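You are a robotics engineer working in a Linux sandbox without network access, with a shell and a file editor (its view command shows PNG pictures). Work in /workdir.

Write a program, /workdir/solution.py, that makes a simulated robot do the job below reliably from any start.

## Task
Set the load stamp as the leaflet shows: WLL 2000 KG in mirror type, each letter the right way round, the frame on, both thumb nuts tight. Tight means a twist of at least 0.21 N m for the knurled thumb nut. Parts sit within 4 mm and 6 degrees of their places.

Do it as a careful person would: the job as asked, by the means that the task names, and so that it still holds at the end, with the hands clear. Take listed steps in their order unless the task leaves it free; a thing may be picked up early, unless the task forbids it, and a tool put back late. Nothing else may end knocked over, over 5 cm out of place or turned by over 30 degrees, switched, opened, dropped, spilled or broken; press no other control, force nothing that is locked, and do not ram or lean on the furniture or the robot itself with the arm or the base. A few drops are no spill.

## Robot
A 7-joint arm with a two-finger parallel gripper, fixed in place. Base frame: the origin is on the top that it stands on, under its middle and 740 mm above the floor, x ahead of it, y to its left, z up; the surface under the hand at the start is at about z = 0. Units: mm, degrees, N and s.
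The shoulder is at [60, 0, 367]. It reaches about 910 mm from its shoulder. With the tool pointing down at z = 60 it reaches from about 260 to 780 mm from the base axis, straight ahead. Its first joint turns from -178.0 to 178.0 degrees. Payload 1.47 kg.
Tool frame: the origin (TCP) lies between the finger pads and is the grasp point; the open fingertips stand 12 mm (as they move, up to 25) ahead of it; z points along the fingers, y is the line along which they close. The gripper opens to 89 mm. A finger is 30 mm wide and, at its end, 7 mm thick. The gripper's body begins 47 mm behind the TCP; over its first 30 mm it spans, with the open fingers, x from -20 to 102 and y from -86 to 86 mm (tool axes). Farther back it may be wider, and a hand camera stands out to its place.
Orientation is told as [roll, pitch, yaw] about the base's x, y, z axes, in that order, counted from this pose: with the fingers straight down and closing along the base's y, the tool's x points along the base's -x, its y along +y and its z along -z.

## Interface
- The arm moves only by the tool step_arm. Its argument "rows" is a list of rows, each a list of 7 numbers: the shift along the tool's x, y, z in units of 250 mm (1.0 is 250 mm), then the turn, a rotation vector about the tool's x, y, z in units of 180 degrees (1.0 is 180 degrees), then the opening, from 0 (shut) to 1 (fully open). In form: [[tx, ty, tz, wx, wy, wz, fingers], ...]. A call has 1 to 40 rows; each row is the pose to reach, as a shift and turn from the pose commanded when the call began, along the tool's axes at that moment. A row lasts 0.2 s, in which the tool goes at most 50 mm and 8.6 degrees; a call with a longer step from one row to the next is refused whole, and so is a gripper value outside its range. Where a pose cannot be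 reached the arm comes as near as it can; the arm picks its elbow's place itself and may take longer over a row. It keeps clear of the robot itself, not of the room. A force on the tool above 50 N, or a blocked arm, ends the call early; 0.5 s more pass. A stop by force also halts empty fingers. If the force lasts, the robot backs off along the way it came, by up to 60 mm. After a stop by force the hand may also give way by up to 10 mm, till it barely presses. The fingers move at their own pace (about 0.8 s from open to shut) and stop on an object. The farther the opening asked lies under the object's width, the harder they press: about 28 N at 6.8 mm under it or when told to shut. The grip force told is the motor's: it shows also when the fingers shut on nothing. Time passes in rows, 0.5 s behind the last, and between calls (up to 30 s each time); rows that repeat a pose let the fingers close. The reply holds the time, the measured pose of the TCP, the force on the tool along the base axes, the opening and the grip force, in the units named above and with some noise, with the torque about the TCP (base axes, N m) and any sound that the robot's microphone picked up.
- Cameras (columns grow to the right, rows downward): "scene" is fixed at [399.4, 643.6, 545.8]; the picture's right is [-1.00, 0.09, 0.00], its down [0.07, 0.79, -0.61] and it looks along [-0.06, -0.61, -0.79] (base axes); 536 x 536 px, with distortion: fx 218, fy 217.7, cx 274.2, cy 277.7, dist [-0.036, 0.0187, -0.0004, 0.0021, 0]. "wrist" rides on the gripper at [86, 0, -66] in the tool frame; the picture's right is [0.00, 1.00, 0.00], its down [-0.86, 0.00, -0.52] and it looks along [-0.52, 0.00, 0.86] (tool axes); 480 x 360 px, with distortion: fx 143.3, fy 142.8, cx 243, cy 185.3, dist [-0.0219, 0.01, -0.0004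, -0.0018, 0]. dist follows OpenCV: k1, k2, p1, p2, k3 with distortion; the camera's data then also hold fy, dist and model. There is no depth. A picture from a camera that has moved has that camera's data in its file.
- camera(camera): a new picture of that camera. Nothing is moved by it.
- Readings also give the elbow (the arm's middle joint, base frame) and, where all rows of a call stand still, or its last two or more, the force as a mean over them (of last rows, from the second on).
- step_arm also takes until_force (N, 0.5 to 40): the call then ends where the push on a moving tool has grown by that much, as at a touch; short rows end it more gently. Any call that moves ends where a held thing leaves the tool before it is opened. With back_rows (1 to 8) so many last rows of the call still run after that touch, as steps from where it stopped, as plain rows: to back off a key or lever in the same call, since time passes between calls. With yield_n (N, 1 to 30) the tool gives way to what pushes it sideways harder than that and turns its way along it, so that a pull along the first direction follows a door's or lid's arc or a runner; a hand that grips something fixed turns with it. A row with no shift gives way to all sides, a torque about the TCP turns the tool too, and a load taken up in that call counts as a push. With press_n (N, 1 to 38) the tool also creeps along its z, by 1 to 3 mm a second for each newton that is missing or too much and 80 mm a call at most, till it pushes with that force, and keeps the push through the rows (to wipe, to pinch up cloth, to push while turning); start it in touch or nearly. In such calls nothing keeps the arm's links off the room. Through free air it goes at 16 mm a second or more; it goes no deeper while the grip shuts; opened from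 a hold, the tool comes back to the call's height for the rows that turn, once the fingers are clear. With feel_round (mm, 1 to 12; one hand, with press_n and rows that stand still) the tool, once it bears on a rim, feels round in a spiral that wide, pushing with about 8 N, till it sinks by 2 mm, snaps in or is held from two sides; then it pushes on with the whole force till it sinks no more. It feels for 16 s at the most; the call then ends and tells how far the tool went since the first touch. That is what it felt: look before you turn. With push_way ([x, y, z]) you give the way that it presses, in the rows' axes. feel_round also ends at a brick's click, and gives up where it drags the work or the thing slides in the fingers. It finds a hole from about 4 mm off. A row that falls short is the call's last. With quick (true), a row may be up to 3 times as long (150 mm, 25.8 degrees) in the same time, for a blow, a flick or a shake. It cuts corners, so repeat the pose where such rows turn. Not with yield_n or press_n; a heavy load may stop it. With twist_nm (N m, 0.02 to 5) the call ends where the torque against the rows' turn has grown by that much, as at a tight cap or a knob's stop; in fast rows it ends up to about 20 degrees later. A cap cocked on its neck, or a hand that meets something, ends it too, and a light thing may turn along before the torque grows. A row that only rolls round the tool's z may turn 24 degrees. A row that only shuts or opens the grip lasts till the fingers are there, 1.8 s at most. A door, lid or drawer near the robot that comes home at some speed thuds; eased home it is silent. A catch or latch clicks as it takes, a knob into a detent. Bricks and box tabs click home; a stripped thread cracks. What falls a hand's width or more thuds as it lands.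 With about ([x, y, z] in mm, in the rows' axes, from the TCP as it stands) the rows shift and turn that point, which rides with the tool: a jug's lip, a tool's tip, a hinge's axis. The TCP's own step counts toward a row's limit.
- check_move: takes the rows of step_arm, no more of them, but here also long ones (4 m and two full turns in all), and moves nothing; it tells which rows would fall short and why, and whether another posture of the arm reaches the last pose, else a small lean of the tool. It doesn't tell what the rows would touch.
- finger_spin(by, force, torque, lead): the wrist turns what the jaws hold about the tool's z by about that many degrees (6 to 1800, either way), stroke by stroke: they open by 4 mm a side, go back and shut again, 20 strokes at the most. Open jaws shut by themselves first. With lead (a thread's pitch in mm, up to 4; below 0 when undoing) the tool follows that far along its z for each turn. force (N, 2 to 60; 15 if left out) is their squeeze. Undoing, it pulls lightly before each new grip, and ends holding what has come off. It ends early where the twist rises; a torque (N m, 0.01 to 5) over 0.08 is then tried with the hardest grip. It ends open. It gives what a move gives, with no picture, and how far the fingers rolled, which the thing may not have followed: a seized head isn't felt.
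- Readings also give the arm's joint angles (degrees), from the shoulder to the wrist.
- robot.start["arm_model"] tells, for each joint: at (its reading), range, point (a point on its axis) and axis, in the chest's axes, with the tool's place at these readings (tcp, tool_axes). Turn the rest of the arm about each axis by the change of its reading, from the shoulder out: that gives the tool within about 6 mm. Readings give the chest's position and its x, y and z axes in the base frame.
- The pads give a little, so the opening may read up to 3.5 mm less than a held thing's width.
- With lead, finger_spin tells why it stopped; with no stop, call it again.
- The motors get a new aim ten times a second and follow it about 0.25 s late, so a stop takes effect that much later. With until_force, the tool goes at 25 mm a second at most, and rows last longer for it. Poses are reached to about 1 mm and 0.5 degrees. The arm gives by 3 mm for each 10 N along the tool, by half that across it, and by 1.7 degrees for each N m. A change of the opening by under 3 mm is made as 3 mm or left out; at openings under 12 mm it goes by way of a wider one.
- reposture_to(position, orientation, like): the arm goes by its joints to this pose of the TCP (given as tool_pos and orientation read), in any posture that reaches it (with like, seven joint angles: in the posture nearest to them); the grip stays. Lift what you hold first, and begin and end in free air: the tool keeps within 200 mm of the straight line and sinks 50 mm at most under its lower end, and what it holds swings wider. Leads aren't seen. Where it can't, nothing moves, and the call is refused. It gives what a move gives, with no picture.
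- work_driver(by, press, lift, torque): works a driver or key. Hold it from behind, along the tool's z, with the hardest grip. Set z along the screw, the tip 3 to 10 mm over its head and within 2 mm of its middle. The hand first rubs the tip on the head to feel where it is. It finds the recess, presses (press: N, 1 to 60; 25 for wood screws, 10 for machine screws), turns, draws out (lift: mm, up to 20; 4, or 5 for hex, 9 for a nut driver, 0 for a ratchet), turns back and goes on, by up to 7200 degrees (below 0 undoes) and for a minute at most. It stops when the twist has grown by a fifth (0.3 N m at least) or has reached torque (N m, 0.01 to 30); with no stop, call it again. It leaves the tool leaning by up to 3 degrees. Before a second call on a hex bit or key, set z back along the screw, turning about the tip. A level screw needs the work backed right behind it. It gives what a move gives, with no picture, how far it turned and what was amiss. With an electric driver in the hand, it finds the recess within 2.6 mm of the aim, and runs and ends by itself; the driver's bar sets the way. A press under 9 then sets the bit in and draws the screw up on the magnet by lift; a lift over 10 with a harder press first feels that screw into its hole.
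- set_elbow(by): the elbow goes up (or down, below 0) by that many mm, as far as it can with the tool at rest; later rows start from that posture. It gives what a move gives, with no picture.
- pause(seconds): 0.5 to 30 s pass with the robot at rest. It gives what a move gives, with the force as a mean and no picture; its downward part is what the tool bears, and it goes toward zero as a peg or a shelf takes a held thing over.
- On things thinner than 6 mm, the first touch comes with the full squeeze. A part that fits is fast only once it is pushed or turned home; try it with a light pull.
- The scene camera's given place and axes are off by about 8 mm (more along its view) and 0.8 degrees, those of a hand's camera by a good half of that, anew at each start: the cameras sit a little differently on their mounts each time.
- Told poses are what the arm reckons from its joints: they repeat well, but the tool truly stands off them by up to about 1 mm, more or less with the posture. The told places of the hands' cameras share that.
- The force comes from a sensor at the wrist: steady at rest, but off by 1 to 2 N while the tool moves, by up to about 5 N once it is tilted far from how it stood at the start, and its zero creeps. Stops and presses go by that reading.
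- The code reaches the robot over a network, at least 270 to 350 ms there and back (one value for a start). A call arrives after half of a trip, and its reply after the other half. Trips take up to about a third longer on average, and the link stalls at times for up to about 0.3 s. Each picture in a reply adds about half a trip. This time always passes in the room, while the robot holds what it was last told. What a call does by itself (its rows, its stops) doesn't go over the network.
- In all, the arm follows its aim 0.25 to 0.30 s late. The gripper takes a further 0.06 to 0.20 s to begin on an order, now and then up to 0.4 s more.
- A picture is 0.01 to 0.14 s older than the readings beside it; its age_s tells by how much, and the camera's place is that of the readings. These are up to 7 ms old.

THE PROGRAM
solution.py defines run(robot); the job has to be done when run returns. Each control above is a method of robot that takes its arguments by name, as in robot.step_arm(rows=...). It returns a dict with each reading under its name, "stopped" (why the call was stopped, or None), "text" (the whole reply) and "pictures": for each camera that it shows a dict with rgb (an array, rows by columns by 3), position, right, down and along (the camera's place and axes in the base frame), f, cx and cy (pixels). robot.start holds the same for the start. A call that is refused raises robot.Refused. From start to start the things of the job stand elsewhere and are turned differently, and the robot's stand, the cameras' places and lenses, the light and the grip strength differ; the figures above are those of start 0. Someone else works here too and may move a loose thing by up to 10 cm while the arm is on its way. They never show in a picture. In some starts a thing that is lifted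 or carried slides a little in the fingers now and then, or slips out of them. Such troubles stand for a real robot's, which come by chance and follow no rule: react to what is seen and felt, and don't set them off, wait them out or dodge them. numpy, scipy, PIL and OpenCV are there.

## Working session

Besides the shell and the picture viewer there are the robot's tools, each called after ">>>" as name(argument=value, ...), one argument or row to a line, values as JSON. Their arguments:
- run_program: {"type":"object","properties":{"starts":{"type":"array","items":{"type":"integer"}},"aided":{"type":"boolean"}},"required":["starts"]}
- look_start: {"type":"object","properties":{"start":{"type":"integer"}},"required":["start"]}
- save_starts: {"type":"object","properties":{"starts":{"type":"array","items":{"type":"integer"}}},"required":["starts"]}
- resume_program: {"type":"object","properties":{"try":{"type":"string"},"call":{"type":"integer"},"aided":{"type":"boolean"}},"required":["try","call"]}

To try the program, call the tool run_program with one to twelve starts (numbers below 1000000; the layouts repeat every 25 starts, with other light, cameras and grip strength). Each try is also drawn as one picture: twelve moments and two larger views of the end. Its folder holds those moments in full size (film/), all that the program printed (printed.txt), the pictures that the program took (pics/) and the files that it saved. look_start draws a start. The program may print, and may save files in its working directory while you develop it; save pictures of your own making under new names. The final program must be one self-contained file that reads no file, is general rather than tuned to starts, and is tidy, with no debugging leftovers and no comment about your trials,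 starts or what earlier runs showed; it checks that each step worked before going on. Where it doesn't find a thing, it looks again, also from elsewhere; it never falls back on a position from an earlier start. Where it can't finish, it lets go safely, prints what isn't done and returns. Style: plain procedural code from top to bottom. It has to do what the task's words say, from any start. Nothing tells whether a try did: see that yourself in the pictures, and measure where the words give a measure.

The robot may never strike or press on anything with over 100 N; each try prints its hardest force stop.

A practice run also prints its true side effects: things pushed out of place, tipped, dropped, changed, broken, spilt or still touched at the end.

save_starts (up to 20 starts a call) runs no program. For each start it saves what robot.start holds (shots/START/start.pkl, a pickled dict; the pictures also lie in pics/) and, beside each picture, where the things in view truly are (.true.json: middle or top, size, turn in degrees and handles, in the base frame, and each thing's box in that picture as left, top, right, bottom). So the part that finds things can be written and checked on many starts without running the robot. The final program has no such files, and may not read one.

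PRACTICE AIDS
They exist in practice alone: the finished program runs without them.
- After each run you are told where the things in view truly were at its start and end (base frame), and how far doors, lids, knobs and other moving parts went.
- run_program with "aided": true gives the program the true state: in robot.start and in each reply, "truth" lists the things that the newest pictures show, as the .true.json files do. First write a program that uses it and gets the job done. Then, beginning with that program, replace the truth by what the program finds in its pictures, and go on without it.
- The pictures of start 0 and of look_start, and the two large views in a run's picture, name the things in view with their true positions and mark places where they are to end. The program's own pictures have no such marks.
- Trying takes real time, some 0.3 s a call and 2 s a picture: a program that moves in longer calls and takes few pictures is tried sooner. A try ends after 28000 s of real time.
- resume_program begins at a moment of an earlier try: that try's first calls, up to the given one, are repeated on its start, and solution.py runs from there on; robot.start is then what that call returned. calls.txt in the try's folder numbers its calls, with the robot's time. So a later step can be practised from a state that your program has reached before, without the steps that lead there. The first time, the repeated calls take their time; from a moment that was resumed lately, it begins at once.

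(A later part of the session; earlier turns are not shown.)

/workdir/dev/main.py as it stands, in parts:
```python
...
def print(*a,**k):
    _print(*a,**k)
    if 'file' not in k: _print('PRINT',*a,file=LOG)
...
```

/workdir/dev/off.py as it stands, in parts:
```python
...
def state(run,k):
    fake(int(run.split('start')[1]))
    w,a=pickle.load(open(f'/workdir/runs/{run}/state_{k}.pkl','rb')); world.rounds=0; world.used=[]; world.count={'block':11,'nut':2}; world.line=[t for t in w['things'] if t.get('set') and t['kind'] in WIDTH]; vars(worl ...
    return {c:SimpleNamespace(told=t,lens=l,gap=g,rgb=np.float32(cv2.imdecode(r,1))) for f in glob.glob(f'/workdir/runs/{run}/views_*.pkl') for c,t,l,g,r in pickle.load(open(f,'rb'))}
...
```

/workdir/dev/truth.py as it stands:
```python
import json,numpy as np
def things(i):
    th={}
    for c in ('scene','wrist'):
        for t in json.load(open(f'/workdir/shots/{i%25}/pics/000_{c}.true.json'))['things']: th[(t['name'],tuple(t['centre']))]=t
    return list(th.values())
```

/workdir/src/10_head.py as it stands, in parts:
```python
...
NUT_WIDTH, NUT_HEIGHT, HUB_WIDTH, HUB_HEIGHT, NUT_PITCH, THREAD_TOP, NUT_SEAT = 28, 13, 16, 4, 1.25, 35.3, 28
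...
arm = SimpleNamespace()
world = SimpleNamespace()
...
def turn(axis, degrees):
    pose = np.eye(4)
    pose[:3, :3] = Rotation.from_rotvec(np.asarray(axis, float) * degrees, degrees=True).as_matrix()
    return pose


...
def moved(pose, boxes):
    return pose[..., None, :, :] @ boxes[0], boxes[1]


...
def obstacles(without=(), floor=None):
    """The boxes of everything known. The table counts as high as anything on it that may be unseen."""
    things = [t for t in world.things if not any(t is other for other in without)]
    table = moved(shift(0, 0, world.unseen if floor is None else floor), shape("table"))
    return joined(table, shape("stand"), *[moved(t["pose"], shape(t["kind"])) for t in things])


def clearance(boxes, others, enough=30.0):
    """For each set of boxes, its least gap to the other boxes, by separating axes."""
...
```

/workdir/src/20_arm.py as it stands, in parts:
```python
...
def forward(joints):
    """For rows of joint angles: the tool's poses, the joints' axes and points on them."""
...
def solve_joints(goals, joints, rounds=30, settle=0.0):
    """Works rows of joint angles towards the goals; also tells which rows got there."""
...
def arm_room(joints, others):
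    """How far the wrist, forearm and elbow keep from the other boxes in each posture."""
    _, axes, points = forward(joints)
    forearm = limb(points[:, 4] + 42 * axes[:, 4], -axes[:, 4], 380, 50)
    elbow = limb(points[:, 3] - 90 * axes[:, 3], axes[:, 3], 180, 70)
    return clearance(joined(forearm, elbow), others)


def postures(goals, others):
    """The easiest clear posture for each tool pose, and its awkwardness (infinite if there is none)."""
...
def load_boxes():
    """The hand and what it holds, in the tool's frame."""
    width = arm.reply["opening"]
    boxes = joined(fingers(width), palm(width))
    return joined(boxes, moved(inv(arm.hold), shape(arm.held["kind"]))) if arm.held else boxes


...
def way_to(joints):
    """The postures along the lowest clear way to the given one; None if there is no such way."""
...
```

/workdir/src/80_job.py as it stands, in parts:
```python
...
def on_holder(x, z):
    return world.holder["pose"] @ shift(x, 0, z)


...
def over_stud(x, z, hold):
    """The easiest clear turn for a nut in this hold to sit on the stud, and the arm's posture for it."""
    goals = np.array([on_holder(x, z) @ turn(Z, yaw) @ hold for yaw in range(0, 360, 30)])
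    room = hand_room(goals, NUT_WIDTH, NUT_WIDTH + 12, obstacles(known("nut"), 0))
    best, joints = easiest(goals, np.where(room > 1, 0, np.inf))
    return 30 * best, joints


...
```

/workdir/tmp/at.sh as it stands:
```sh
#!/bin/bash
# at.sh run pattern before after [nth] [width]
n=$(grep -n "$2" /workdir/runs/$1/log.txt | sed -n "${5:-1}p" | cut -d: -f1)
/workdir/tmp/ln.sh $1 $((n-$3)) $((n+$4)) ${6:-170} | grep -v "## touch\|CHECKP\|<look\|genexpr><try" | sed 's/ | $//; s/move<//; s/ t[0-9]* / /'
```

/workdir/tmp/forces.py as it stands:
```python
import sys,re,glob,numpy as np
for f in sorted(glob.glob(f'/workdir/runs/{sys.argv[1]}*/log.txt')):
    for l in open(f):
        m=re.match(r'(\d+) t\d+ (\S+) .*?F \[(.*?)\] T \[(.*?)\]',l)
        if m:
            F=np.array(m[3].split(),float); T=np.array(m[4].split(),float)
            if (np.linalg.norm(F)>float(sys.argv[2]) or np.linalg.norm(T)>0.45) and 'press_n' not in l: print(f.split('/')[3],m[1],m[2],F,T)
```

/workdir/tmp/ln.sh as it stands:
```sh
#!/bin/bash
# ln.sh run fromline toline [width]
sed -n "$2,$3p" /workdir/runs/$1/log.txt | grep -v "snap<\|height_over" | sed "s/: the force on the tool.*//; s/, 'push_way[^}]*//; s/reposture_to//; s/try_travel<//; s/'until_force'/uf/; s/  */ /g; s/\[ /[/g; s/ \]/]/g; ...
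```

>>> run_program(
  starts=[305,307,308,309,310,311,312,313,314,315,316,317],
  aided=true,
)

```text
start 305: the program ran to its end; ended at 1847 s after 856 calls; force stops 0; side effects: none; picture: runs/030_start305/film.png
truly, at the start (base frame, mm): letter w block middle [276.0, -208.0, 24.0], turned 84.0 degrees; letter l block middle [483.0, -71.0, 15.0], turned 179.0 degrees; letter l block middle [226.0, -81.0, 24.0], turned 84.0 degrees; blank block middle [589.0, 228.0, 20.0], turned 24.0 degrees; figure two block middle [710.0, 92.0, 15.0], turned 166.0 degrees; zero block middle [153.0, -233.0, 24.0], turned -11.0 degrees; zero block middle [491.0, 426.0, 13.0], turned -160.0 degrees; zero block middle [187.0, -102.0, 24.0], turned -138.0 degrees; kilogram block middle [267.0, -134.0, 24.0], turned 37.0 degrees; clamp frame middle [272.0, 163.0, 24.0], turned -109.0 degrees; knurled thumb nut middle [603.0, 61.0, 7.0], turned -137.0 degrees; knurled thumb nut middle [361.0, -57.0, 7.0], turned -114.0 degrees; leaflet middle [584.0, -156.0, 133.0], turned -134.0 degrees; letter t block middle [229.0, -258.0, 24.0], turned -141.0 degrees; type board middle [218.0, -190.0, 11.0], turned -135.0 degrees; type holder middle [398.0, 7.0, 22.0], turned -134.0 degrees
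truly, at the end (base frame, mm): letter w block middle [310.0, -14.0, 30.0], turned -134.0 degrees; letter l block middle [325.0, 1.0, 30.0], turned -134.0 degrees; letter l block middle [336.0, 13.0, 30.0], turned -134.0 degrees; blank block middle [346.0, 23.0, 26.0], turned 46.0 degrees; figure two block middle [356.0, 33.0, 30.0], turned -134.0 degrees; zero block middle [369.0, 46.0, 30.0], turned -134.0 degrees; zero block middle [396.0, 74.0, 30.0], turned -134.0 degrees; zero block middle [382.0, 60.0, 30.0], turned 46.0 degrees; kilogram block middle [413.0, 92.0, 30.0], turned -134.0 degrees; clamp frame middle [363.0, 41.0, 26.0], turned -134.0 degrees; knurled thumb nut middle [521.0, 40.0, 7.0], turned -165.0 degrees; knurled thumb nut middle [361.0, -57.0, 7.0], turned -114.0 degrees; type holder middle [398.0, 7.0, 22.0], turned -134.0 degrees; leaflet middle [583.0, -159.0, 133.0], turned -134.0 degrees; figure four block middle [536.0, 212.0, 24.0], turned -146.0 degrees; frame rest middle [272.0, 163.0, 11.0], turned -109.0 degrees
Trouble in setting block 6 (0): the 0 has slipped in the fingers.
Trouble in setting block 8 (0): the 4 is not where it was.
Trouble in setting block 9 (KG): the KG has slipped in the fingers.
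Trouble in tightening the first nut: no clear way leads to a pose.
Trouble in tightening the first nut: no clear way leads to a pose.
Trouble in tightening the first nut: no clear way leads to a pose.
Trouble in tightening the first nut: no clear way leads to a pose.
Trouble in tightening the first nut: the fingers did not close on the nut.
Trouble in tightening the first nut: no clear way leads to a pose.
Trouble in tightening the first nut: no clear way leads to a pose.
GAVE UP

start 307: the program ran to its end; ended at 1810 s after 773 calls; force stops 0; side effects: none; picture: runs/030_start307/film.png
truly, at the start (base frame, mm): letter w block middle [290.0, 153.0, 24.0], turned -1.0 degrees; letter l block middle [724.0, -454.0, 24.0], turned 94.0 degrees; letter l block middle [342.0, -213.0, 15.0], turned -125.0 degrees; blank block middle [630.0, -157.0, 11.0], turned -94.0 degrees; figure two block middle [468.0, -377.0, 15.0], turned 176.0 degrees; zero block middle [327.0, 211.0, 19.0], turned -137.0 degrees; zero block middle [762.0, -413.0, 24.0], turned -96.0 degrees; zero block middle [152.0, -77.0, 15.0], turned 154.0 degrees; kilogram block middle [490.0, -17.0, 15.0], turned 35.0 degrees; clamp frame middle [692.0, -100.0, 24.0], turned 128.0 degrees; knurled thumb nut middle [460.0, -225.0, 7.0], turned 138.0 degrees; knurled thumb nut middle [340.0, -87.0, 7.0], turned 140.0 degrees; type holder middle [447.0, -171.0, 22.0], turned 128.0 degrees; leaflet middle [261.0, -329.0, 133.0], turned 128.0 degrees; frame rest middle [692.0, -100.0, 11.0], turned 128.0 degrees; type board middle [304.0, 100.0, 11.0], turned 104.0 degrees
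truly, at the end (base frame, mm): letter w block middle [439.0, -81.0, 30.0], turned 128.0 degrees; letter l block middle [462.0, -110.0, 30.0], turned 128.0 degrees; letter l block middle [452.0, -98.0, 30.0], turned 128.0 degrees; blank block middle [470.0, -121.0, 26.0], turned -52.0 degrees; figure two block middle [480.0, -133.0, 30.0], turned 128.0 degrees; zero block middle [491.0, -147.0, 30.0], turned 128.0 degrees; zero block middle [503.0, -162.0, 30.0], turned -52.0 degrees; kilogram block middle [530.0, -197.0, 30.0], turned 128.0 degrees; clamp frame middle [486.0, -141.0, 25.0], turned 128.0 degrees; knurled thumb nut middle [406.0, -39.0, 34.0], turned 25.0 degrees; knurled thumb nut middle [566.0, -242.0, 35.0], turned -129.0 degrees; type holder middle [447.0, -171.0, 22.0], turned 128.0 degrees; type board middle [304.0, 100.0, 11.0], turned 104.0 degrees; letter t block middle [241.0, 126.0, 24.0], turned 98.0 degrees; frame rest middle [692.0, -100.0, 11.0], turned 128.0 degrees; leaflet middle [261.0, -329.0, 133.0], turned 128.0 degrees
Trouble in setting block 7 (0): the 0 has slipped in the fingers.
Trouble in tightening the first nut: the fingers did not close on the nut.
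DONE

start 308: the program ran to its end; ended at 1503 s after 590 calls; force stops 0; side effects: none; picture: runs/030_start308/film.png
truly, at the start (base frame, mm): letter w block middle [174.0, -364.0, 15.0], turned -142.0 degrees; letter l block middle [558.0, 126.0, 24.0], turned 81.0 degrees; letter l block middle [347.0, -314.0, 24.0], turned 119.0 degrees; blank block middle [811.0, 173.0, 11.0], turned 86.0 degrees; figure two block middle [668.0, 338.0, 15.0], turned -74.0 degrees; zero block middle [74.0, -259.0, 15.0], turned 6.0 degrees; zero block middle [711.0, 83.0, 24.0], turned 14.0 degrees; zero block middle [468.0, -228.0, 15.0], turned 166.0 degrees; kilogram block middle [332.0, -196.0, 24.0], turned -22.0 degrees; clamp frame middle [264.0, 43.0, 24.0], turned -148.0 degrees; knurled thumb nut middle [571.0, -130.0, 7.0], turned 97.0 degrees; knurled thumb nut middle [504.0, -140.0, 7.0], turned -152.0 degrees; letter t block middle [285.0, -315.0, 24.0], turned -144.0 degrees; type board middle [278.0, -247.0, 11.0], turned -138.0 degrees; leaflet middle [597.0, -302.0, 133.0], turned -137.0 degrees; type holder middle [471.0, -66.0, 22.0], turned -136.0 degrees
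truly, at the end (base frame, mm): letter w block middle [383.0, -84.0, 30.0], turned -136.0 degrees; letter l block middle [398.0, -69.0, 30.0], turned -136.0 degrees; letter l block middle [410.0, -58.0, 30.0], turned -136.0 degrees; blank block middle [419.0, -48.0, 26.0], turned 44.0 degrees; figure two block middle [430.0, -38.0, 30.0], turned -136.0 degrees; zero block middle [471.0, 1.0, 30.0], turned -136.0 degrees; zero block middle [443.0, -26.0, 30.0], turned 44.0 degrees; zero block middle [457.0, -12.0, 30.0], turned 44.0 degrees; kilogram block middle [489.0, 19.0, 30.0], turned -136.0 degrees; clamp frame middle [438.0, -31.0, 25.0], turned -136.0 degrees; knurled thumb nut middle [344.0, -120.0, 34.0], turned -91.0 degrees; knurled thumb nut middle [530.0, 59.0, 35.0], turned -96.0 degrees; type holder middle [471.0, -66.0, 22.0], turned -136.0 degrees; type board middle [278.0, -247.0, 11.0], turned -138.0 degrees; frame rest middle [265.0, 43.0, 11.0], turned -148.0 degrees; letter t block middle [285.0, -315.0, 24.0], turned -144.0 degrees
DONE

start 309: the program ran to its end; ended at 1753 s after 693 calls; force stops 0; side effects: none; picture: runs/030_start309/film.png
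truly, at the start (base frame, mm): letter w block middle [199.0, -156.0, 24.0], turned 137.0 degrees; letter l block middle [569.0, 323.0, 24.0], turned 7.0 degrees; letter l block middle [597.0, 0.0, 15.0], turned -68.0 degrees; blank block middle [613.0, 294.0, 20.0], turned 163.0 degrees; figure two block middle [653.0, 421.0, 20.0], turned -2.0 degrees; zero block middle [219.0, -287.0, 15.0], turned -154.0 degrees; zero block middle [790.0, 344.0, 10.0], turned -149.0 degrees; zero block middle [280.0, -138.0, 24.0], turned -101.0 degrees; kilogram block middle [465.0, -125.0, 15.0], turned -35.0 degrees; clamp frame middle [334.0, 204.0, 24.0], turned -145.0 degrees; knurled thumb nut middle [671.0, 99.0, 7.0], turned 165.0 degrees; knurled thumb nut middle [476.0, -58.0, 7.0], turned -171.0 degrees; frame rest middle [334.0, 204.0, 11.0], turned -145.0 degrees; type board middle [634.0, 313.0, 11.0], turned -126.0 degrees; figure four block middle [655.0, 248.0, 24.0], turned -119.0 degrees
truly, at the end (base frame, mm): letter w block middle [380.0, 16.0, 30.0], turned -138.0 degrees; letter l block middle [408.0, 41.0, 30.0], turned -138.0 degrees; letter l block middle [396.0, 30.0, 30.0], turned -138.0 degrees; blank block middle [418.0, 50.0, 26.0], turned -138.0 degrees; figure two block middle [429.0, 60.0, 30.0], turned -138.0 degrees; zero block middle [442.0, 73.0, 30.0], turned 42.0 degrees; zero block middle [470.0, 98.0, 30.0], turned 42.0 degrees; zero block middle [456.0, 86.0, 30.0], turned 42.0 degrees; kilogram block middle [490.0, 116.0, 30.0], turned -138.0 degrees; clamp frame middle [436.0, 66.0, 25.0], turned -138.0 degrees; knurled thumb nut middle [341.0, -20.0, 34.0], turned 6.0 degrees; knurled thumb nut middle [532.0, 154.0, 35.0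], turned -112.0 degrees; type holder middle [469.0, 31.0, 22.0], turned -138.0 degrees; type board middle [286.0, -161.0, 11.0], turned -141.0 degrees; letter t block middle [290.0, -229.0, 24.0], turned -147.0 degrees; frame rest middle [334.0, 204.0, 11.0], turned -145.0 degrees
DONE

start 310: the program ran to its end; ended at 1717 s after 658 calls; force stops 0; side effects: none; picture: runs/030_start310/film.png
truly, at the start (base frame, mm): letter w block middle [218.0, -73.0, 24.0], turned 44.0 degrees; letter l block middle [593.0, 95.0, 15.0], turned 165.0 degrees; letter l block middle [351.0, -141.0, 24.0], turned -54.0 degrees; blank block middle [348.0, 142.0, 11.0], turned 106.0 degrees; figure two block middle [441.0, 393.0, 15.0], turned -134.0 degrees; zero block middle [163.0, -244.0, 15.0], turned 135.0 degrees; zero block middle [584.0, 479.0, 15.0], turned -143.0 degrees; zero block middle [244.0, -141.0, 24.0], turned -103.0 degrees; kilogram block middle [248.0, -233.0, 20.0], turned 169.0 degrees; clamp frame middle [252.0, 217.0, 24.0], turned -149.0 degrees; knurled thumb nut middle [549.0, 42.0, 7.0], turned 49.0 degrees; knurled thumb nut middle [488.0, -29.0, 7.0], turned -92.0 degrees; leaflet middle [638.0, -79.0, 133.0], turned -129.0 degrees; type holder middle [440.0, 80.0, 22.0], turned -129.0 degrees; letter t block middle [281.0, -178.0, 24.0], turned -132.0 degrees; type board middle [260.0, -113.0, 11.0], turned -126.0 degrees
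truly, at the end (base frame, mm): letter w block middle [354.0, 52.0, 30.0], turned -129.0 degrees; letter l block middle [367.0, 68.0, 30.0], turned -129.0 degrees; letter l block middle [377.0, 80.0, 30.0], turned -129.0 degrees; blank block middle [386.0, 91.0, 26.0], turned -129.0 degrees; figure two block middle [395.0, 103.0, 30.0], turned -129.0 degrees; zero block middle [418.0, 132.0, 30.0], turned 51.0 degrees; zero block middle [407.0, 117.0, 30.0], turned -129.0 degrees; zero block middle [430.0, 147.0, 30.0], turned -129.0 degrees; kilogram block middle [446.0, 167.0, 30.0], turned -129.0 degrees; clamp frame middle [402.0, 111.0, 25.0], turned -129.0 degrees; knurled thumb nut middle [321.0, 11.0, 34.0], turned -110.0 degrees; knurled thumb nut middle [482.0, 212.0, 35.0], turned -18.0 degrees; type holder middle [440.0, 80.0, 22.0], turned -129.0 degrees; type board middle [260.0, -113.0, 11.0], turned -126.0 degrees; letter t block middle [281.0, -178.0, 24.0], turned -132.0 degrees; frame rest middle [252.0, 217.0, 11.0], turned -149.0 degrees
DONE

start 311: the program ran to its end; ended at 1789 s after 720 calls; force stops 0; side effects: none; picture: runs/030_start311/film.png
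truly, at the start (base frame, mm): letter w block middle [150.0, -257.0, 15.0], turned -78.0 degrees; letter l block middle [423.0, 315.0, 15.0], turned -24.0 degrees; letter l block middle [328.0, 80.0, 15.0], turned -120.0 degrees; blank block middle [764.0, 250.0, 11.0], turned 169.0 degrees; figure two block middle [765.0, 184.0, 24.0], turned -132.0 degrees; zero block middle [109.0, -184.0, 10.0], turned 24.0 degrees; zero block middle [696.0, 233.0, 24.0], turned -41.0 degrees; zero block middle [266.0, -171.0, 24.0], turned 39.0 degrees; kilogram block middle [337.0, -169.0, 24.0], turned 76.0 degrees; clamp frame middle [266.0, 130.0, 24.0], turned -129.0 degrees; knurled thumb nut middle [555.0, -55.0, 7.0], turned -174.0 degrees; knurled thumb nut middle [455.0, -133.0, 7.0], turned 173.0 degrees; frame rest middle [266.0, 130.0, 11.0], turned -129.0 degrees; type holder middle [446.0, 12.0, 22.0], turned -136.0 degrees
truly, at the end (base frame, mm): letter w block middle [358.0, -6.0, 30.0], turned -137.0 degrees; letter l block middle [373.0, 9.0, 30.0], turned -137.0 degrees; letter l block middle [384.0, 20.0, 30.0], turned -136.0 degrees; blank block middle [395.0, 30.0, 26.0], turned 44.0 degrees; figure two block middle [405.0, 40.0, 30.0], turned -136.0 degrees; zero block middle [432.0, 66.0, 30.0], turned 44.0 degrees; zero block middle [418.0, 52.0, 30.0], turned 44.0 degrees; zero block middle [446.0, 79.0, 30.0], turned 44.0 degrees; kilogram block middle [465.0, 96.0, 30.0], turned -136.0 degrees; clamp frame middle [413.0, 46.0, 25.0], turned -136.0 degrees; knurled thumb nut middle [506.0, 136.0, 35.0], turned -97.0 degrees; knurled thumb nut middle [319.0, -42.0, 34.0], turned 28.0 degrees; type holder middle [446.0, 12.0, 22.0], turned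 -136.0 degrees; type board middle [246.0, -160.0, 11.0], turned -133.0 degrees; frame rest middle [266.0, 130.0, 11.0], turned -129.0 degrees; letter t block middle [259.0, -227.0, 24.0], turned -139.0 degrees
Trouble in setting block 6 (0): the 0 is not where it was.
Trouble in setting block 7 (0): the 0 has slipped in the fingers.
DONE

start 312: the program ran to its end; ended at 1615 s after 592 calls; force stops 0; side effects: none; picture: runs/030_start312/film.png
truly, at the start (base frame, mm): letter w block middle [340.0, -7.0, 24.0], turned 53.0 degrees; letter l block middle [316.0, 651.0, 24.0], turned 69.0 degrees; letter l block middle [208.0, -99.0, 15.0], turned 85.0 degrees; blank block middle [322.0, 606.0, 20.0], turned 166.0 degrees; figure two block middle [241.0, 572.0, 15.0], turned -124.0 degrees; zero block middle [334.0, -101.0, 15.0], turned 50.0 degrees; zero block middle [420.0, 550.0, 24.0], turned 7.0 degrees; zero block middle [489.0, 217.0, 15.0], turned -104.0 degrees; kilogram block middle [554.0, 3.0, 15.0], turned -113.0 degrees; clamp frame middle [145.0, 359.0, 24.0], turned -106.0 degrees; knurled thumb nut middle [510.0, 389.0, 7.0], turned -12.0 degrees; knurled thumb nut middle [481.0, 139.0, 7.0], turned -107.0 degrees; frame rest middle [145.0, 359.0, 11.0], turned -106.0 degrees; type holder middle [386.0, 295.0, 22.0], turned -96.0 degrees; type board middle [427.0, 587.0, 11.0], turned -88.0 degrees
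truly, at the end (base frame, mm): letter w block middle [329.0, 225.0, 30.0], turned -97.0 degrees; letter l block middle [332.0, 246.0, 30.0], turned -96.0 degrees; letter l block middle [333.0, 262.0, 30.0], turned -96.0 degrees; blank block middle [335.0, 276.0, 26.0], turned -96.0 degrees; figure two block middle [336.0, 290.0, 30.0], turned -96.0 degrees; zero block middle [343.0, 346.0, 30.0], turned 84.0 degrees; zero block middle [338.0, 308.0, 30.0], turned -96.0 degrees; zero block middle [340.0, 327.0, 30.0], turned 84.0 degrees; kilogram block middle [346.0, 371.0, 30.0], turned -96.0 degrees; clamp frame middle [338.0, 301.0, 25.0], turned -96.0 degrees; knurled thumb nut middle [323.0, 172.0, 34.0], turned 148.0 degrees; knurled thumb nut middle [352.0, 429.0, 35.0], turned -66.0 degrees; type holder middle [386.0, 295.0, 22.0], turned -96.0 degrees; type board middle [358.0, 27.0, 11.0], turned -96.0 degrees; letter t block middle [408.0, -19.0, 24.0], turned -102.0 degrees; frame rest middle [145.0, 359.0, 11.0], turned -106.0 degrees
Trouble in setting block 1 (W): the W is not where it was.
DONE

start 313: the program ran to its end; ended at 1810 s after 741 calls; force stops 0; side effects: none; picture: runs/030_start313/film.png
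truly, at the start (base frame, mm): letter w block middle [251.0, 16.0, 24.0], turned -115.0 degrees; letter l block middle [224.0, 706.0, 24.0], turned -89.0 degrees; letter l block middle [382.0, 8.0, 19.0], turned 174.0 degrees; blank block middle [128.0, 544.0, 11.0], turned 105.0 degrees; figure two block middle [342.0, 773.0, 15.0], turned 177.0 degrees; zero block middle [362.0, 170.0, 24.0], turned -175.0 degrees; zero block middle [66.0, 497.0, 15.0], turned 38.0 degrees; zero block middle [232.0, 115.0, 24.0], turned -26.0 degrees; kilogram block middle [353.0, -68.0, 15.0], turned 93.0 degrees; clamp frame middle [70.0, 316.0, 24.0], turned -89.0 degrees; knurled thumb nut middle [432.0, 431.0, 7.0], turned -168.0 degrees; knurled thumb nut middle [422.0, 291.0, 7.0], turned -115.0 degrees; type holder middle [320.0, 368.0, 22.0], turned -91.0 degrees; frame rest middle [70.0, 316.0, 11.0], turned -89.0 degrees; figure four block middle [391.0, 583.0, 24.0], turned -87.0 degrees; type board middle [338.0, 626.0, 11.0], turned -93.0 degrees
truly, at the end (base frame, mm): letter w block middle [269.0, 293.0, 30.0], turned -91.0 degrees; letter l block middle [269.0, 314.0, 30.0], turned -91.0 degrees; letter l block middle [270.0, 330.0, 30.0], turned -91.0 degrees; blank block middle [270.0, 344.0, 26.0], turned 89.0 degrees; figure two block middle [270.0, 359.0, 30.0], turned -91.0 degrees; zero block middle [271.0, 377.0, 30.0], turned -91.0 degrees; zero block middle [271.0, 396.0, 30.0], turned -91.0 degrees; zero block middle [272.0, 415.0, 30.0], turned -91.0 degrees; kilogram block middle [272.0, 441.0, 30.0], turned -91.0 degrees; clamp frame middle [270.0, 369.0, 26.0], turned -91.0 degrees; knurled thumb nut middle [324.0, 346.0, 7.0], turned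 -67.0 degrees; knurled thumb nut middle [268.0, 240.0, 34.0], turned 103.0 degrees; type holder middle [319.0, 368.0, 22.0], turned -91.0 degrees; type board middle [316.0, 104.0, 11.0], turned -86.0 degrees; letter t block middle [373.0, 68.0, 24.0], turned -92.0 degrees; frame rest middle [70.0, 316.0, 11.0], turned -89.0 degrees
Trouble in setting block 5 (2): the 2 has slipped in the fingers.
Trouble in putting the frame on: the frame does not sit square in the fingers.
Trouble in tightening the first nut: the nut has slipped in the fingers.
Trouble in tightening the second nut: a place is out of reach.
Trouble in tightening the second nut: a place is out of reach.
Trouble in tightening the second nut: a place is out of reach.
Trouble in tightening the second nut: a place is out of reach.
Trouble in tightening the second nut: a place is out of reach.
Trouble in tightening the second nut: a place is out of reach.
Trouble in tightening the second nut: a place is out of reach.
GAVE UP

start 314: the program ran to its end; ended at 1456 s after 684 calls; force stops 0; side effects: none; picture: runs/030_start314/film.png
truly, at the start (base frame, mm): letter w block middle [716.0, -185.0, 24.0], turned -160.0 degrees; letter l block middle [275.0, -103.0, 15.0], turned 58.0 degrees; letter l block middle [609.0, -327.0, 24.0], turned -138.0 degrees; blank block middle [499.0, 51.0, 11.0], turned 105.0 degrees; figure two block middle [372.0, -195.0, 15.0], turned -56.0 degrees; zero block middle [597.0, -39.0, 15.0], turned 2.0 degrees; zero block middle [383.0, 224.0, 15.0], turned 82.0 degrees; zero block middle [814.0, -335.0, 15.0], turned 87.0 degrees; kilogram block middle [612.0, -218.0, 24.0], turned 140.0 degrees; clamp frame middle [262.0, -219.0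, 24.0], turned -42.0 degrees; knurled thumb nut middle [471.0, -6.0, 7.0], turned -25.0 degrees; knurled thumb nut middle [558.0, 0.0, 7.0], turned -80.0 degrees; type holder middle [465.0, -80.0, 22.0], turned -42.0 degrees; type board middle [673.0, -259.0, 11.0], turned -40.0 degrees; leaflet middle [635.0, 109.0, 133.0], turned -42.0 degrees; letter t block middle [739.0, -242.0, 24.0], turned -46.0 degrees
truly, at the end (base frame, mm): letter w block middle [488.0, -166.0, 30.0], turned -42.0 degrees; letter l block middle [460.0, -142.0, 30.0], turned -42.0 degrees; letter l block middle [473.0, -153.0, 30.0], turned -42.0 degrees; blank block middle [450.0, -132.0, 26.0], turned 138.0 degrees; figure two block middle [439.0, -123.0, 30.0], turned -42.0 degrees; zero block middle [426.0, -111.0, 30.0], turned -42.0 degrees; zero block middle [397.0, -85.0, 30.0], turned -42.0 degrees; zero block middle [412.0, -98.0, 30.0], turned 138.0 degrees; kilogram block middle [612.0, -218.0, 24.0], turned 140.0 degrees; clamp frame middle [262.0, -219.0, 24.0], turned -42.0 degrees; knurled thumb nut middle [375.0, 7.0, 7.0], turned -22.0 degrees; knurled thumb nut middle [558.0, 0.0, 7.0], turned -80.0 degrees; type holder middle [464.0, -79.0, 22.0], turned -42.0 degrees; figure four block middle [331.0, 115.0, 24.0], turned -35.0 degrees; frame rest middle [262.0, -219.0, 11.0], turned -42.0 degrees; type board middle [265.0, 101.0, 11.0], turned -42.0 degrees
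Trouble in setting block 1 (W): the W has slipped in the fingers.
Trouble in setting block 2 (L): the L has slipped in the fingers.
Trouble in setting block 2 (L): the L has slipped in the fingers.
Trouble in setting block 8 (0): the 0 has slipped in the fingers.
Trouble in setting block 8 (0): a move ended early (None).
Trouble in setting block 8 (0): the 0 is not where it was.
Trouble in setting block 8 (0): the 0 is not where it was.
Trouble in setting block 8 (0): the 0 is not where it was.
Trouble in setting block 8 (0): the 0 is not where it was.
Trouble in setting block 8 (0): the 0 is not where it was.
GAVE UP

start 315: the program ran to its end; ended at 2073 s after 765 calls; force stops 0; side effects: none; picture: runs/030_start315/film.png
truly, at the start (base frame, mm): letter w block middle [257.0, -128.0, 13.0], turned 135.0 degrees; letter l block middle [616.0, 227.0, 24.0], turned 18.0 degrees; letter l block middle [123.0, -267.0, 24.0], turned -169.0 degrees; blank block middle [417.0, 275.0, 11.0], turned -166.0 degrees; figure two block middle [573.0, 117.0, 24.0], turned 75.0 degrees; zero block middle [210.0, -275.0, 24.0], turned -153.0 degrees; zero block middle [498.0, 152.0, 24.0], turned 147.0 degrees; zero block middle [397.0, -267.0, 15.0], turned -64.0 degrees; kilogram block middle [287.0, -441.0, 15.0], turned -34.0 degrees; clamp frame middle [278.0, 16.0, 24.0], turned -131.0 degrees; knurled thumb nut middle [532.0, -16.0, 7.0], turned -142.0 degrees; knurled thumb nut middle [341.0, -24.0, 7.0], turned 45.0 degrees; frame rest middle [278.0, 16.0, 11.0], turned -131.0 degrees; type holder middle [426.0, -89.0, 22.0], turned -136.0 degrees; figure four block middle [623.0, 70.0, 24.0], turned -133.0 degrees; type board middle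 [618.0, 138.0, 11.0], turned -140.0 degrees
truly, at the end (base frame, mm): letter w block middle [337.0, -107.0, 30.0], turned -136.0 degrees; letter l block middle [352.0, -92.0, 30.0], turned -136.0 degrees; letter l block middle [364.0, -81.0, 30.0], turned -136.0 degrees; blank block middle [374.0, -72.0, 26.0], turned 44.0 degrees; figure two block middle [384.0, -61.0, 30.0], turned -136.0 degrees; zero block middle [411.0, -35.0, 30.0], turned 44.0 degrees; zero block middle [397.0, -48.0, 30.0], turned 44.0 degrees; zero block middle [425.0, -22.0, 30.0], turned -136.0 degrees; kilogram block middle [443.0, -4.0, 30.0], turned -136.0 degrees; clamp frame middle [392.0, -55.0, 25.0], turned -136.0 degrees; knurled thumb nut middle [299.0, -144.0, 34.0], turned 54.0 degrees; knurled thumb nut middle [484.0, 36.0, 35.0], turned 113.0 degrees; type holder middle [426.0, -89.0, 22.0], turned -136.0 degrees; type board middle [234.0, -278.0, 11.0], turned -136.0 degrees; frame rest middle [278.0, 16.0, 11.0], turned -131.0 degrees; letter t block middle [243.0, -345.0, 24.0], turned -142.0 degrees
Trouble in setting block 4 (blank): the blank has slipped in the fingers.
DONE

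start 316: the program ran to its end; ended at 1771 s after 753 calls; force stops 0; side effects: none; picture: runs/030_start316/film.png
truly, at the start (base frame, mm): letter w block middle [272.0, 205.0, 15.0], turned 145.0 degrees; letter l block middle [642.0, -186.0, 15.0], turned -94.0 degrees; letter l block middle [249.0, 144.0, 8.0], turned 140.0 degrees; blank block middle [654.0, -273.0, 20.0], turned 68.0 degrees; figure two block middle [766.0, -255.0, 15.0], turned 109.0 degrees; zero block middle [364.0, 160.0, 24.0], turned 152.0 degrees; zero block middle [513.0, -489.0, 15.0], turned 114.0 degrees; zero block middle [341.0, 92.0, 24.0], turned -39.0 degrees; kilogram block middle [385.0, -252.0, 15.0], turned -139.0 degrees; clamp frame middle [651.0, 6.0, 24.0], turned 138.0 degrees; knurled thumb nut middle [456.0, -330.0, 7.0], turned 73.0 degrees; knurled thumb nut middle [337.0, -192.0, 7.0], turned 154.0 degrees; leaflet middle [290.0, -359.0, 133.0], turned 132.0 degrees; type holder middle [459.0, -165.0, 22.0], turned 132.0 degrees
truly, at the end (base frame, mm): letter w block middle [444.0, -76.0, 30.0], turned 132.0 degrees; letter l block middle [458.0, -91.0, 30.0], turned 132.0 degrees; letter l block middle [469.0, -103.0, 30.0], turned 132.0 degrees; blank block middle [479.0, -114.0, 26.0], turned 132.0 degrees; figure two block middle [488.0, -125.0, 30.0], turned 132.0 degrees; zero block middle [501.0, -138.0, 30.0], turned -48.0 degrees; zero block middle [526.0, -166.0, 30.0], turned -48.0 degrees; zero block middle [513.0, -152.0, 30.0], turned -48.0 degrees; kilogram block middle [543.0, -185.0, 30.0], turned 132.0 degrees; clamp frame middle [495.0, -133.0, 25.0], turned 132.0 degrees; knurled thumb nut middle [409.0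, -36.0, 34.0], turned -43.0 degrees; knurled thumb nut middle [582.0, -228.0, 35.0], turned 104.0 degrees; type holder middle [459.0, -165.0, 22.0], turned 132.0 degrees; type board middle [330.0, 71.0, 11.0], turned 130.0 degrees; letter t block middle [262.0, 66.0, 24.0], turned 124.0 degrees; frame rest middle [651.0, 6.0, 11.0], turned 138.0 degrees
Trouble in tightening the second nut: the nut has slipped in the fingers.
Trouble in tightening the second nut: a move ended early (None).
DONE

start 317: the program ran to its end; ended at 1714 s after 685 calls; force stops 0; side effects: none; picture: runs/030_start317/film.png
truly, at the start (base frame, mm): letter w block middle [727.0, -263.0, 24.0], turned -107.0 degrees; letter l block middle [336.0, -295.0, 15.0], turned 54.0 degrees; letter l block middle [578.0, -36.0, 15.0], turned 145.0 degrees; blank block middle [109.0, -399.0, 6.0], turned 83.0 degrees; figure two block middle [83.0, -256.0, 24.0], turned 108.0 degrees; zero block middle [652.0, -121.0, 24.0], turned -25.0 degrees; zero block middle [385.0, -295.0, 15.0], turned -170.0 degrees; zero block middle [441.0, -302.0, 15.0], turned 17.0 degrees; kilogram block middle [848.0, -217.0, 16.0], turned -13.0 degrees; clamp frame middle [441.0, -397.0, 24.0], turned 4.0 degrees; knurled thumb nut middle [243.0, -37.0, 7.0], turned -158.0 degrees; knurled thumb nut middle [476.0, -18.0, 7.0], turned -121.0 degrees; leaflet middle [378.0, 112.0, 133.0], turned 6.0 degrees; type holder middle [405.0, -141.0, 22.0], turned 6.0 degrees; letter t block middle [771.0, -150.0, 24.0], turned -7.0 degrees; type board middle [731.0, -204.0, 11.0], turned -1.0 degrees
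truly, at the end (base frame, mm): letter w block middle [485.0, -182.0, 30.0], turned 6.0 degrees; letter l block middle [464.0, -184.0, 30.0], turned 6.0 degrees; letter l block middle [448.0, -186.0, 30.0], turned 6.0 degrees; blank block middle [434.0, -187.0, 26.0], turned 6.0 degrees; figure two block middle [420.0, -189.0, 30.0], turned 6.0 degrees; zero block middle [364.0, -195.0, 30.0], turned 6.0 degrees; zero block middle [383.0, -193.0, 30.0], turned 6.0 degrees; zero block middle [402.0, -191.0, 30.0], turned -174.0 degrees; kilogram block middle [339.0, -198.0, 30.0], turned 6.0 degrees; clamp frame middle [409.0, -190.0, 25.0], turned 6.0 degrees; knurled thumb nut middle [282.0, -204.0, 35.0], turned -126.0 degrees; knurled thumb nut middle [538.0, -177.0, 34.0], turned 86.0 degrees; type holder middle [405.0, -142.0, 22.0], turned 6.0 degrees; type board middle [731.0, -204.0, 11.0], turned -1.0 degrees; letter t block middle [771.0, -150.0, 24.0], turned -7.0 degrees; frame rest middle [441.0, -397.0, 11.0], turned 4.0 degrees
DONE
```

```bash
cd /workdir; tmp/at.sh 030_start314 "the 0 is not where" 22 22 1 150
```

```text
535 swing_to<feel_into<g uvz [-71.7 -0.3 56.3] rpy [0.7 0 -1] F [0.1 0.5 -1] T [-0.07 -0.01 0] op 22.0
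536 feel_into<g 11 {'press_n': 8, 'feel_round': 3} uvz [-76.3 -1.1 55.4] rpy [1.4 0.1 0.2] F [-0.5 -0.2 6.9] T [-0.01 0.02 -0.01] op 22.0 |
537 swing_to<feel_into<g uvz [-76.3 -1.1 55.4] rpy [1.4 0.2 0.2] F [0 0.3 0.4] T [-0.03 0.01 0] op 22.0
 ## feel_into False 0.0s
538 grip<release 3 uvz [-76.3 -1.1 55.4] rpy [1.4 0.2 0.2] F [0.3 0.4 0.2] T [-0.06 -0.01 0.01] op 34.4
539 leave_in_pocket<bring_block 2 uvz [-76.5 -1.1 110.6] rpy [1.5 0.1 0.2] F [0.4 0.3 0.2] T [-0.05 0.03 0] op 34.4
 ## read_part 0 uvz[-77.6 -0.5 15] yaw-1 lean0 s210 22.4s
 ## read_part 0 uvz[-77.6 -0.6 15] yaw179 lean0 s206 23.5s
 TRUE 0 [-77.9 -0.6 30] yaw 0 tilt 0 [15.0, 46.0] found mid [-77.6 -0.5 30.3]
 ## inspect block [-62 0 30] -> 0 uvz[-77.6 -0.5 15] yaw-1 lean0 s210 46.3s
PRINT Trouble in setting block 8 (0): the 0 is not where it was.
551 rise<let_go 5 uvz [-38.4 -113.4 120] rpy [-0 0.1 -108.2] F [0.1 0.3 0] T [-0.06 -0 0] op 88.3
 ## read_part 0 uvz[-26.5 0.6 15] yaw-180 lean0 s166 17.0s
 TRUE 0 [-7.8 -0.8 30] yaw 0 tilt 0 [15.0, 46.0] found mid [-26.5 0.6 30.3]
 TRUE 0 [-26.1 0.2 30] yaw 180 tilt 0 [15.0, 46.0] found mid [-26.5 0.6 30.3]
 ## inspect block [-28 0 30] -> 0 uvz[-26.5 0.6 15] yaw-180 lean0 s166 17.3s
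563 grip<push_home 3 uvz [3.9 -96.9 75.4] rpy [-0.1 0 -108] F [0.3 0.4 0.1] T [-0.03 0.04 0.01] op 0.0
567 touch<g 6 {uf: 6} uvz [-109.9 -0.3 62.9] rpy [0 -0.1 -0.1] F [1.1 0.3 0.3] T [-0.05 0.04 0] op 0.0 | stopped in row 6
```

```bash
cd /workdir && n=$(grep -n "^520 " runs/030_start314/log.txt | cut -d: -f1); tmp/ln.sh 030_start314 $n 2000 150 | grep -v "<look\|genexpr><try\|## touch\|CHECKP\|read_part\|rise<" | sed 's/ | $//; s/move<//; s/ t[0-9]* / /' | awk 'NR<=14 || (NR>26 && NR<=62)'
```

```text
 ## agreement 0 [210 210] [0 -1]
 ## is_there 0 uvz[-49.7 169 0] yaw89 lean0 s186 True 0.0s
523 pick_up<take_part 2 {uf: 8} uvz [-49.9 170.4 66.5] rpy [0.1 -0 88.8] F [0 0.1 0.4] T [-0.03 -0.03 0] op 37.2
524 touch<g 6 {uf: 6} uvz [-50.3 170 36.7] rpy [0.1 -0 88.8] F [0.4 0.3 0.4] T [-0.06 0.02 0.02] op 37.2
525 grip<pick_up 3 uvz [-49.3 169.7 36.3] rpy [0.1 0 88.7] F [0.4 0.3 0.4] T [-0.06 0.04 0.01] op 22.0
526 pick_up<take_part 3 uvz [-50.4 169 96.1] rpy [0.1 -0 88.8] F [0.2 0.6 -0.8] T [-0.09 0.01 0.01] op 22.0
 TRUE 0 [-7.8 -0.8 30] yaw 0 tilt 0 [15.0, 46.0] {}
 TRUE 0 [-63.7 0.1 91] yaw 0 tilt 0 [76.0, 106.0] {}
 TRUE 0 [-26.1 0.2 30] yaw 180 tilt 0 [15.0, 46.0] {}
 HELD 0 uvz[-62.5 -0.5 80.3] yaw-0 lean0 s186
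 ## holder_stays True 0.0s
532 lower_onto<bring_block 2 {uf: 6} uvz [-62.6 0.7 71.2] rpy [-0.1 0.1 -0.1] F [0.2 0.4 -0.8] T [-0.07 -0.01 0.01] op 22.0
533 touch<g 15 {uf: 3} uvz [-62.7 0.8 55.7] rpy [-0.1 0.1 -0.1] F [0 0.1 0.5] T [-0.06 -0.03 0.01] op 22.0 | stopped in row 11
534 feel_into<g 11 {'press_n': 8, 'feel_round': 3} uvz [-71.4 -0.1 55.8] rpy [0.7 0 -1] F [-0.4 -0.5 6.6] T [-0.38 -0.18 0.05] op 22.0 | th
563 grip<push_home 3 uvz [3.9 -96.9 75.4] rpy [-0.1 0 -108] F [0.3 0.4 0.1] T [-0.03 0.04 0.01] op 0.0
567 touch<g 6 {uf: 6} uvz [-109.9 -0.3 62.9] rpy [0 -0.1 -0.1] F [1.1 0.3 0.3] T [-0.05 0.04 0] op 0.0 | stopped in row 6
568 touch<g 3 {uf: 6} uvz [-110 0.5 56.9] rpy [0 -0.1 -0.1] F [1.1 0.6 0.5] T [-0.07 0.07 0] op 0.0 | stopped in row 3
569 push_home<add_block 4 uvz [-119.3 0 116.1] rpy [0.2 0 0.2] F [0.3 0.3 0.1] T [-0.04 0.02 0] op 0.0
570 grip<add_block 3 uvz [-118.6 0.2 116] rpy [0.2 0 0.1] F [0.2 0.2 0.1] T [-0.04 0.02 0] op 88.7
 TRUE 0 [-9.2 -0.7 30] yaw 0 tilt 0 [15.0, 46.0] found mid None
 TRUE 0 [-27.5 0.3 30] yaw 180 tilt 0 [15.0, 46.0] found mid None
 ## inspect block [-28 0 30] -> None 0.0s
PRINT Trouble in setting block 8 (0): the 0 is not where it was.
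573 grip<search 3 uvz [-118.7 0.2 120.4] rpy [0.2 0 0.1] F [0.2 0.3 0.1] T [-0.04 -0.01 0] op 88.7
 TRUE nut [-125.2 53.7 7] yaw 20 tilt 0 [0.0, 13.0] found mid [-125.2 53.9 6.5]
 ## inspect nut [-125 53 14] -> nut uvz[-125.2 53.9 0] yaw-57 lean0 s85 0.6s
 ## inspect block [73 -166 14] -> None 35.7s
 TRUE 0 [-79.3 -0.5 30] yaw 0 tilt 0 [15.0, 46.0] found mid [-79.4 -0.5 30.3]
 ## inspect block [-76 -1 14] -> 0 uvz[-79.4 -0.5 15] yaw179 lean0 s215 22.1s
614 grip<push_home 3 uvz [-11 34.6 74.7] rpy [0.1 0 72] F [0.3 0.3 0.2] T [-0.03 0.04 0] op 0.0
618 touch<g 6 {uf: 6} uvz [-111.4 0.8 49.8] rpy [0 0.1 179.9] F [3.3 -0.2 1.1] T [-0.06 0.02 0.03] op 0.0
619 touch<g 33 {uf: 4} uvz [-71.6 0.2 49.3] rpy [0 0 -180] F [-0.6 0.5 0.2] T [-0.07 0.03 0.01] op 0.0 | stopped in row 24
620 touch<g 13 {uf: 4} uvz [-71.5 0.2 49.8] rpy [0.1 -0.2 -179.9] F [-0.8 0.5 0.7] T [-0.06 0.01 0.01] op 0.0 | stopped in row 3
621 push_home<add_block 3 uvz [-79.7 0.3 110] rpy [0.1 -0.2 -179.9] F [0.2 0.5 0.2] T [-0.07 0.02 0.01] op 0.0
622 grip<add_block 3 uvz [-79.5 0.4 109.9] rpy [0.1 -0.2 -179.9] F [0.4 0.4 0.1] T [-0.04 0.03 0.01] op 88.7
 TRUE 0 [-8.4 -0 30] yaw 0 tilt 0 [15.0, 46.0] found mid None
 TRUE 0 [-47.4 -0.1 30] yaw 0 tilt 0 [15.0, 46.0] found mid None
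 TRUE 0 [-27.5 0.3 30] yaw 180 tilt 0 [15.0, 46.0] found mid None
 ## inspect block [-28 0 30] -> None 0.0s
PRINT Trouble in setting block 8 (0): the 0 is not where it was.
625 grip<search 3 uvz [-79.1 0.5 120.1] rpy [0.1 -0.2 -179.9] F [0.3 0.3 0.1] T [-0.06 0.04 -0.01] op 88.7
 TRUE 0 [-47.4 -0.1 30] yaw 0 tilt 0 [15.0, 46.0] found mid [-46.7 0 30.3]
 TRUE 0 [-27.5 0.3 30] yaw 180 tilt 0 [15.0, 46.0] found mid [-46.7 0 30.3]
 ## inspect block [-49 3 14] -> 0 uvz[-46.7 0 15] yaw180 lean0 s186 19.3s
644 grip<push_home 3 uvz [-8.3 76 74.5] rpy [0 -0.1 102.1] F [0.4 0.2 0.4] T [-0.04 0.06 0.01] op 0.0
648 touch<g 6 {uf: 6} uvz [-79.9 -0.1 50.1] rpy [-0.2 0 179.9] F [0.4 0.6 -0.1] T [-0.09 0.03 0] op 0.0
649 touch<g 17 {uf: 4} uvz [-71.3 -0.6 49.8] rpy [-0.1 -0.2 -180] F [0.2 0.3 0.6] T [-0.06 0.07 -0.01] op 0.0 | stopped in row 7
650 touch<g 13 {uf: 4} uvz [-71.4 -0.8 50.2] rpy [-0.1 -0.2 -180] F [-0.4 0 0.6] T [-0.06 0.04 -0.01] op 0.0 | stopped in row 3
651 push_home<add_block 3 uvz [-79.7 -0.1 110.1] rpy [-0.2 -0.1 -180] F [0.5 0.8 0.1] T [-0.11 0.03 0.01] op 0.0
652 grip<add_block 3 uvz [-79.5 -0 110.1] rpy [-0.1 -0.2 -180] F [0.3 0.4 0.3] T [-0.06 0.01 0] op 88.7
```

```bash
cd /workdir && tmp/at.sh 030_start305 "no clear way" 26 1 1 210 | cut -c1-210 | uniq -f1 | head -30; python3 tmp/forces.py 030_start305 8 | cut -c1-200
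```

```text
 ## fit_edges 247 4v frame uvz[-0.2 0.4 22.8] yaw-0 lean0 s0 0.1s
 ## frame rpy [-0.2 -0.2 -0.1] offs [0.6 0.7]
 TRUE frame [-0.4 -0.1 26] yaw 0 tilt 0 [23.0, 28.0] {}
STEP 11 tightening the first nut
665 grip<pick_up 3 uvz [17 -107.7 91.4] rpy [15.9 12.5 -164] F [-1.5 0.1 -0.9] T [-0.07 -0.28 0.03] op 43.3
 ## agreement nut [69 69] [-1 0]
 ## is_there nut uvz[-181.8 157.4 0] yaw144 lean0 s69 True 0.0s
670 pick_up<take_part 2 {uf: 8} uvz [-181.6 157.2 57.5] rpy [0.3 -0.2 -35.5] F [-1.3 0.2 -0.6] T [-0.02 -0.19 0] op 43.3
671 touch<g 6 {uf: 6} uvz [-181.8 157.6 28] rpy [0.3 -0.1 -35.5] F [-1.5 0.4 -0.7] T [-0.05 -0.22 0] op 43.3
672 grip<pick_up 3 uvz [-181.7 157.4 27.9] rpy [0.2 -0.1 -35.5] F [-1.4 0.3 -0.5] T [-0.04 -0.19 0] op 28.1
673 pick_up<take_part 3 uvz [-181.8 156.5 87.1] rpy [0.2 -0.2 -35.5] F [-1.1 0.4 -1.3] T [-0.05 -0.15 0] op 28.1
PRINT Trouble in tightening the first nut: no clear way leads to a pose.
```

```bash
cd /workdir && cat > tmp/p8.py <<'EOF'
exec(open('/workdir/dev/off.py').read())
V=state('030_start305','T673'); world.attempt=0
print(np.array(arm.failed).round()); arm.failed=[]
yaw,j=over_stud(129,THREAD_TOP,arm.hold); print(yaw,j)
goal=on_holder(129, THREAD_TOP + 65) @ turn(Z, yaw) @ arm.hold
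others=obstacles([arm.held])
for jj in (j,postures(goal,others)[0][0]):
    (q,),(ok,)=solve_joints(goal[None],jj[None],15); print(q,ok,way_to(q) is not None, arm_room(q[None],others), clearance(moved(goal,load_boxes()),others))
goals=np.array([on_holder(129, THREAD_TOP + 65) @ turn(Z, y) @ arm.hold for y in range(0,360,30)])
print(clearance(moved(goals,load_boxes()),others), postures(goals,others)[1])
EOF
python3 tmp/p8.py
```

```text
[[ -7. -23. -11. 179. -11.  24.  37.]
 [-15. -23.   2. 179.   1.  24.  30.]
 [-15. -23.   2. 179.   1.  24.  30.]]
90 [  7.36   6.85  -4.25 172.82  55.46   0.61  -7.95]
[ -6.72 -23.   -10.93 179.   -10.54  23.91  37.23] False False [-4.19] [30.]
[-14.57 -22.83   1.53 179.     1.47  23.61  29.86] False False [-7.13] [30.]
[30. 30. 30. 30. 30. 30. 30. 30. 30. 30. 30. 30.] [ inf  inf  inf  inf  inf  inf  inf  inf  inf 4.53  inf 4.39]
```

```bash
cd /workdir && cat >> tmp/p8.py <<'EOF'
print([(k,arm_room(q[None],(others[0][k:k+1],others[1][k:k+1])).round(1)) for k in range(len(others[1])) if arm_room(q[None],(others[0][k:k+1],others[1][k:k+1]))<29]); print(forward(q[None])[2])
EOF
python3 tmp/p8.py | tail -8; ls runs/030_start305/film
```

```text
[(5, array([6.5])), (6, array([-7.1]))]
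[[[ 59.9    0.02 367.  ]
  [ 59.9    0.02 367.  ]
  [-50.15  28.58 637.06]
  [ -2.95  17.79 657.45]
  [200.14 -32.66 375.44]
  [200.14 -32.66 375.44]
  [274.04 -51.8  278.7 ]]]
00_0s.png
01_50s.png
02_86s.png
03_174s.png
04_246s.png
05_425s.png
06_614s.png
07_895s.png
08_1049s.png
09_1295s.png
10_1521s.png
11_1847s.png
```

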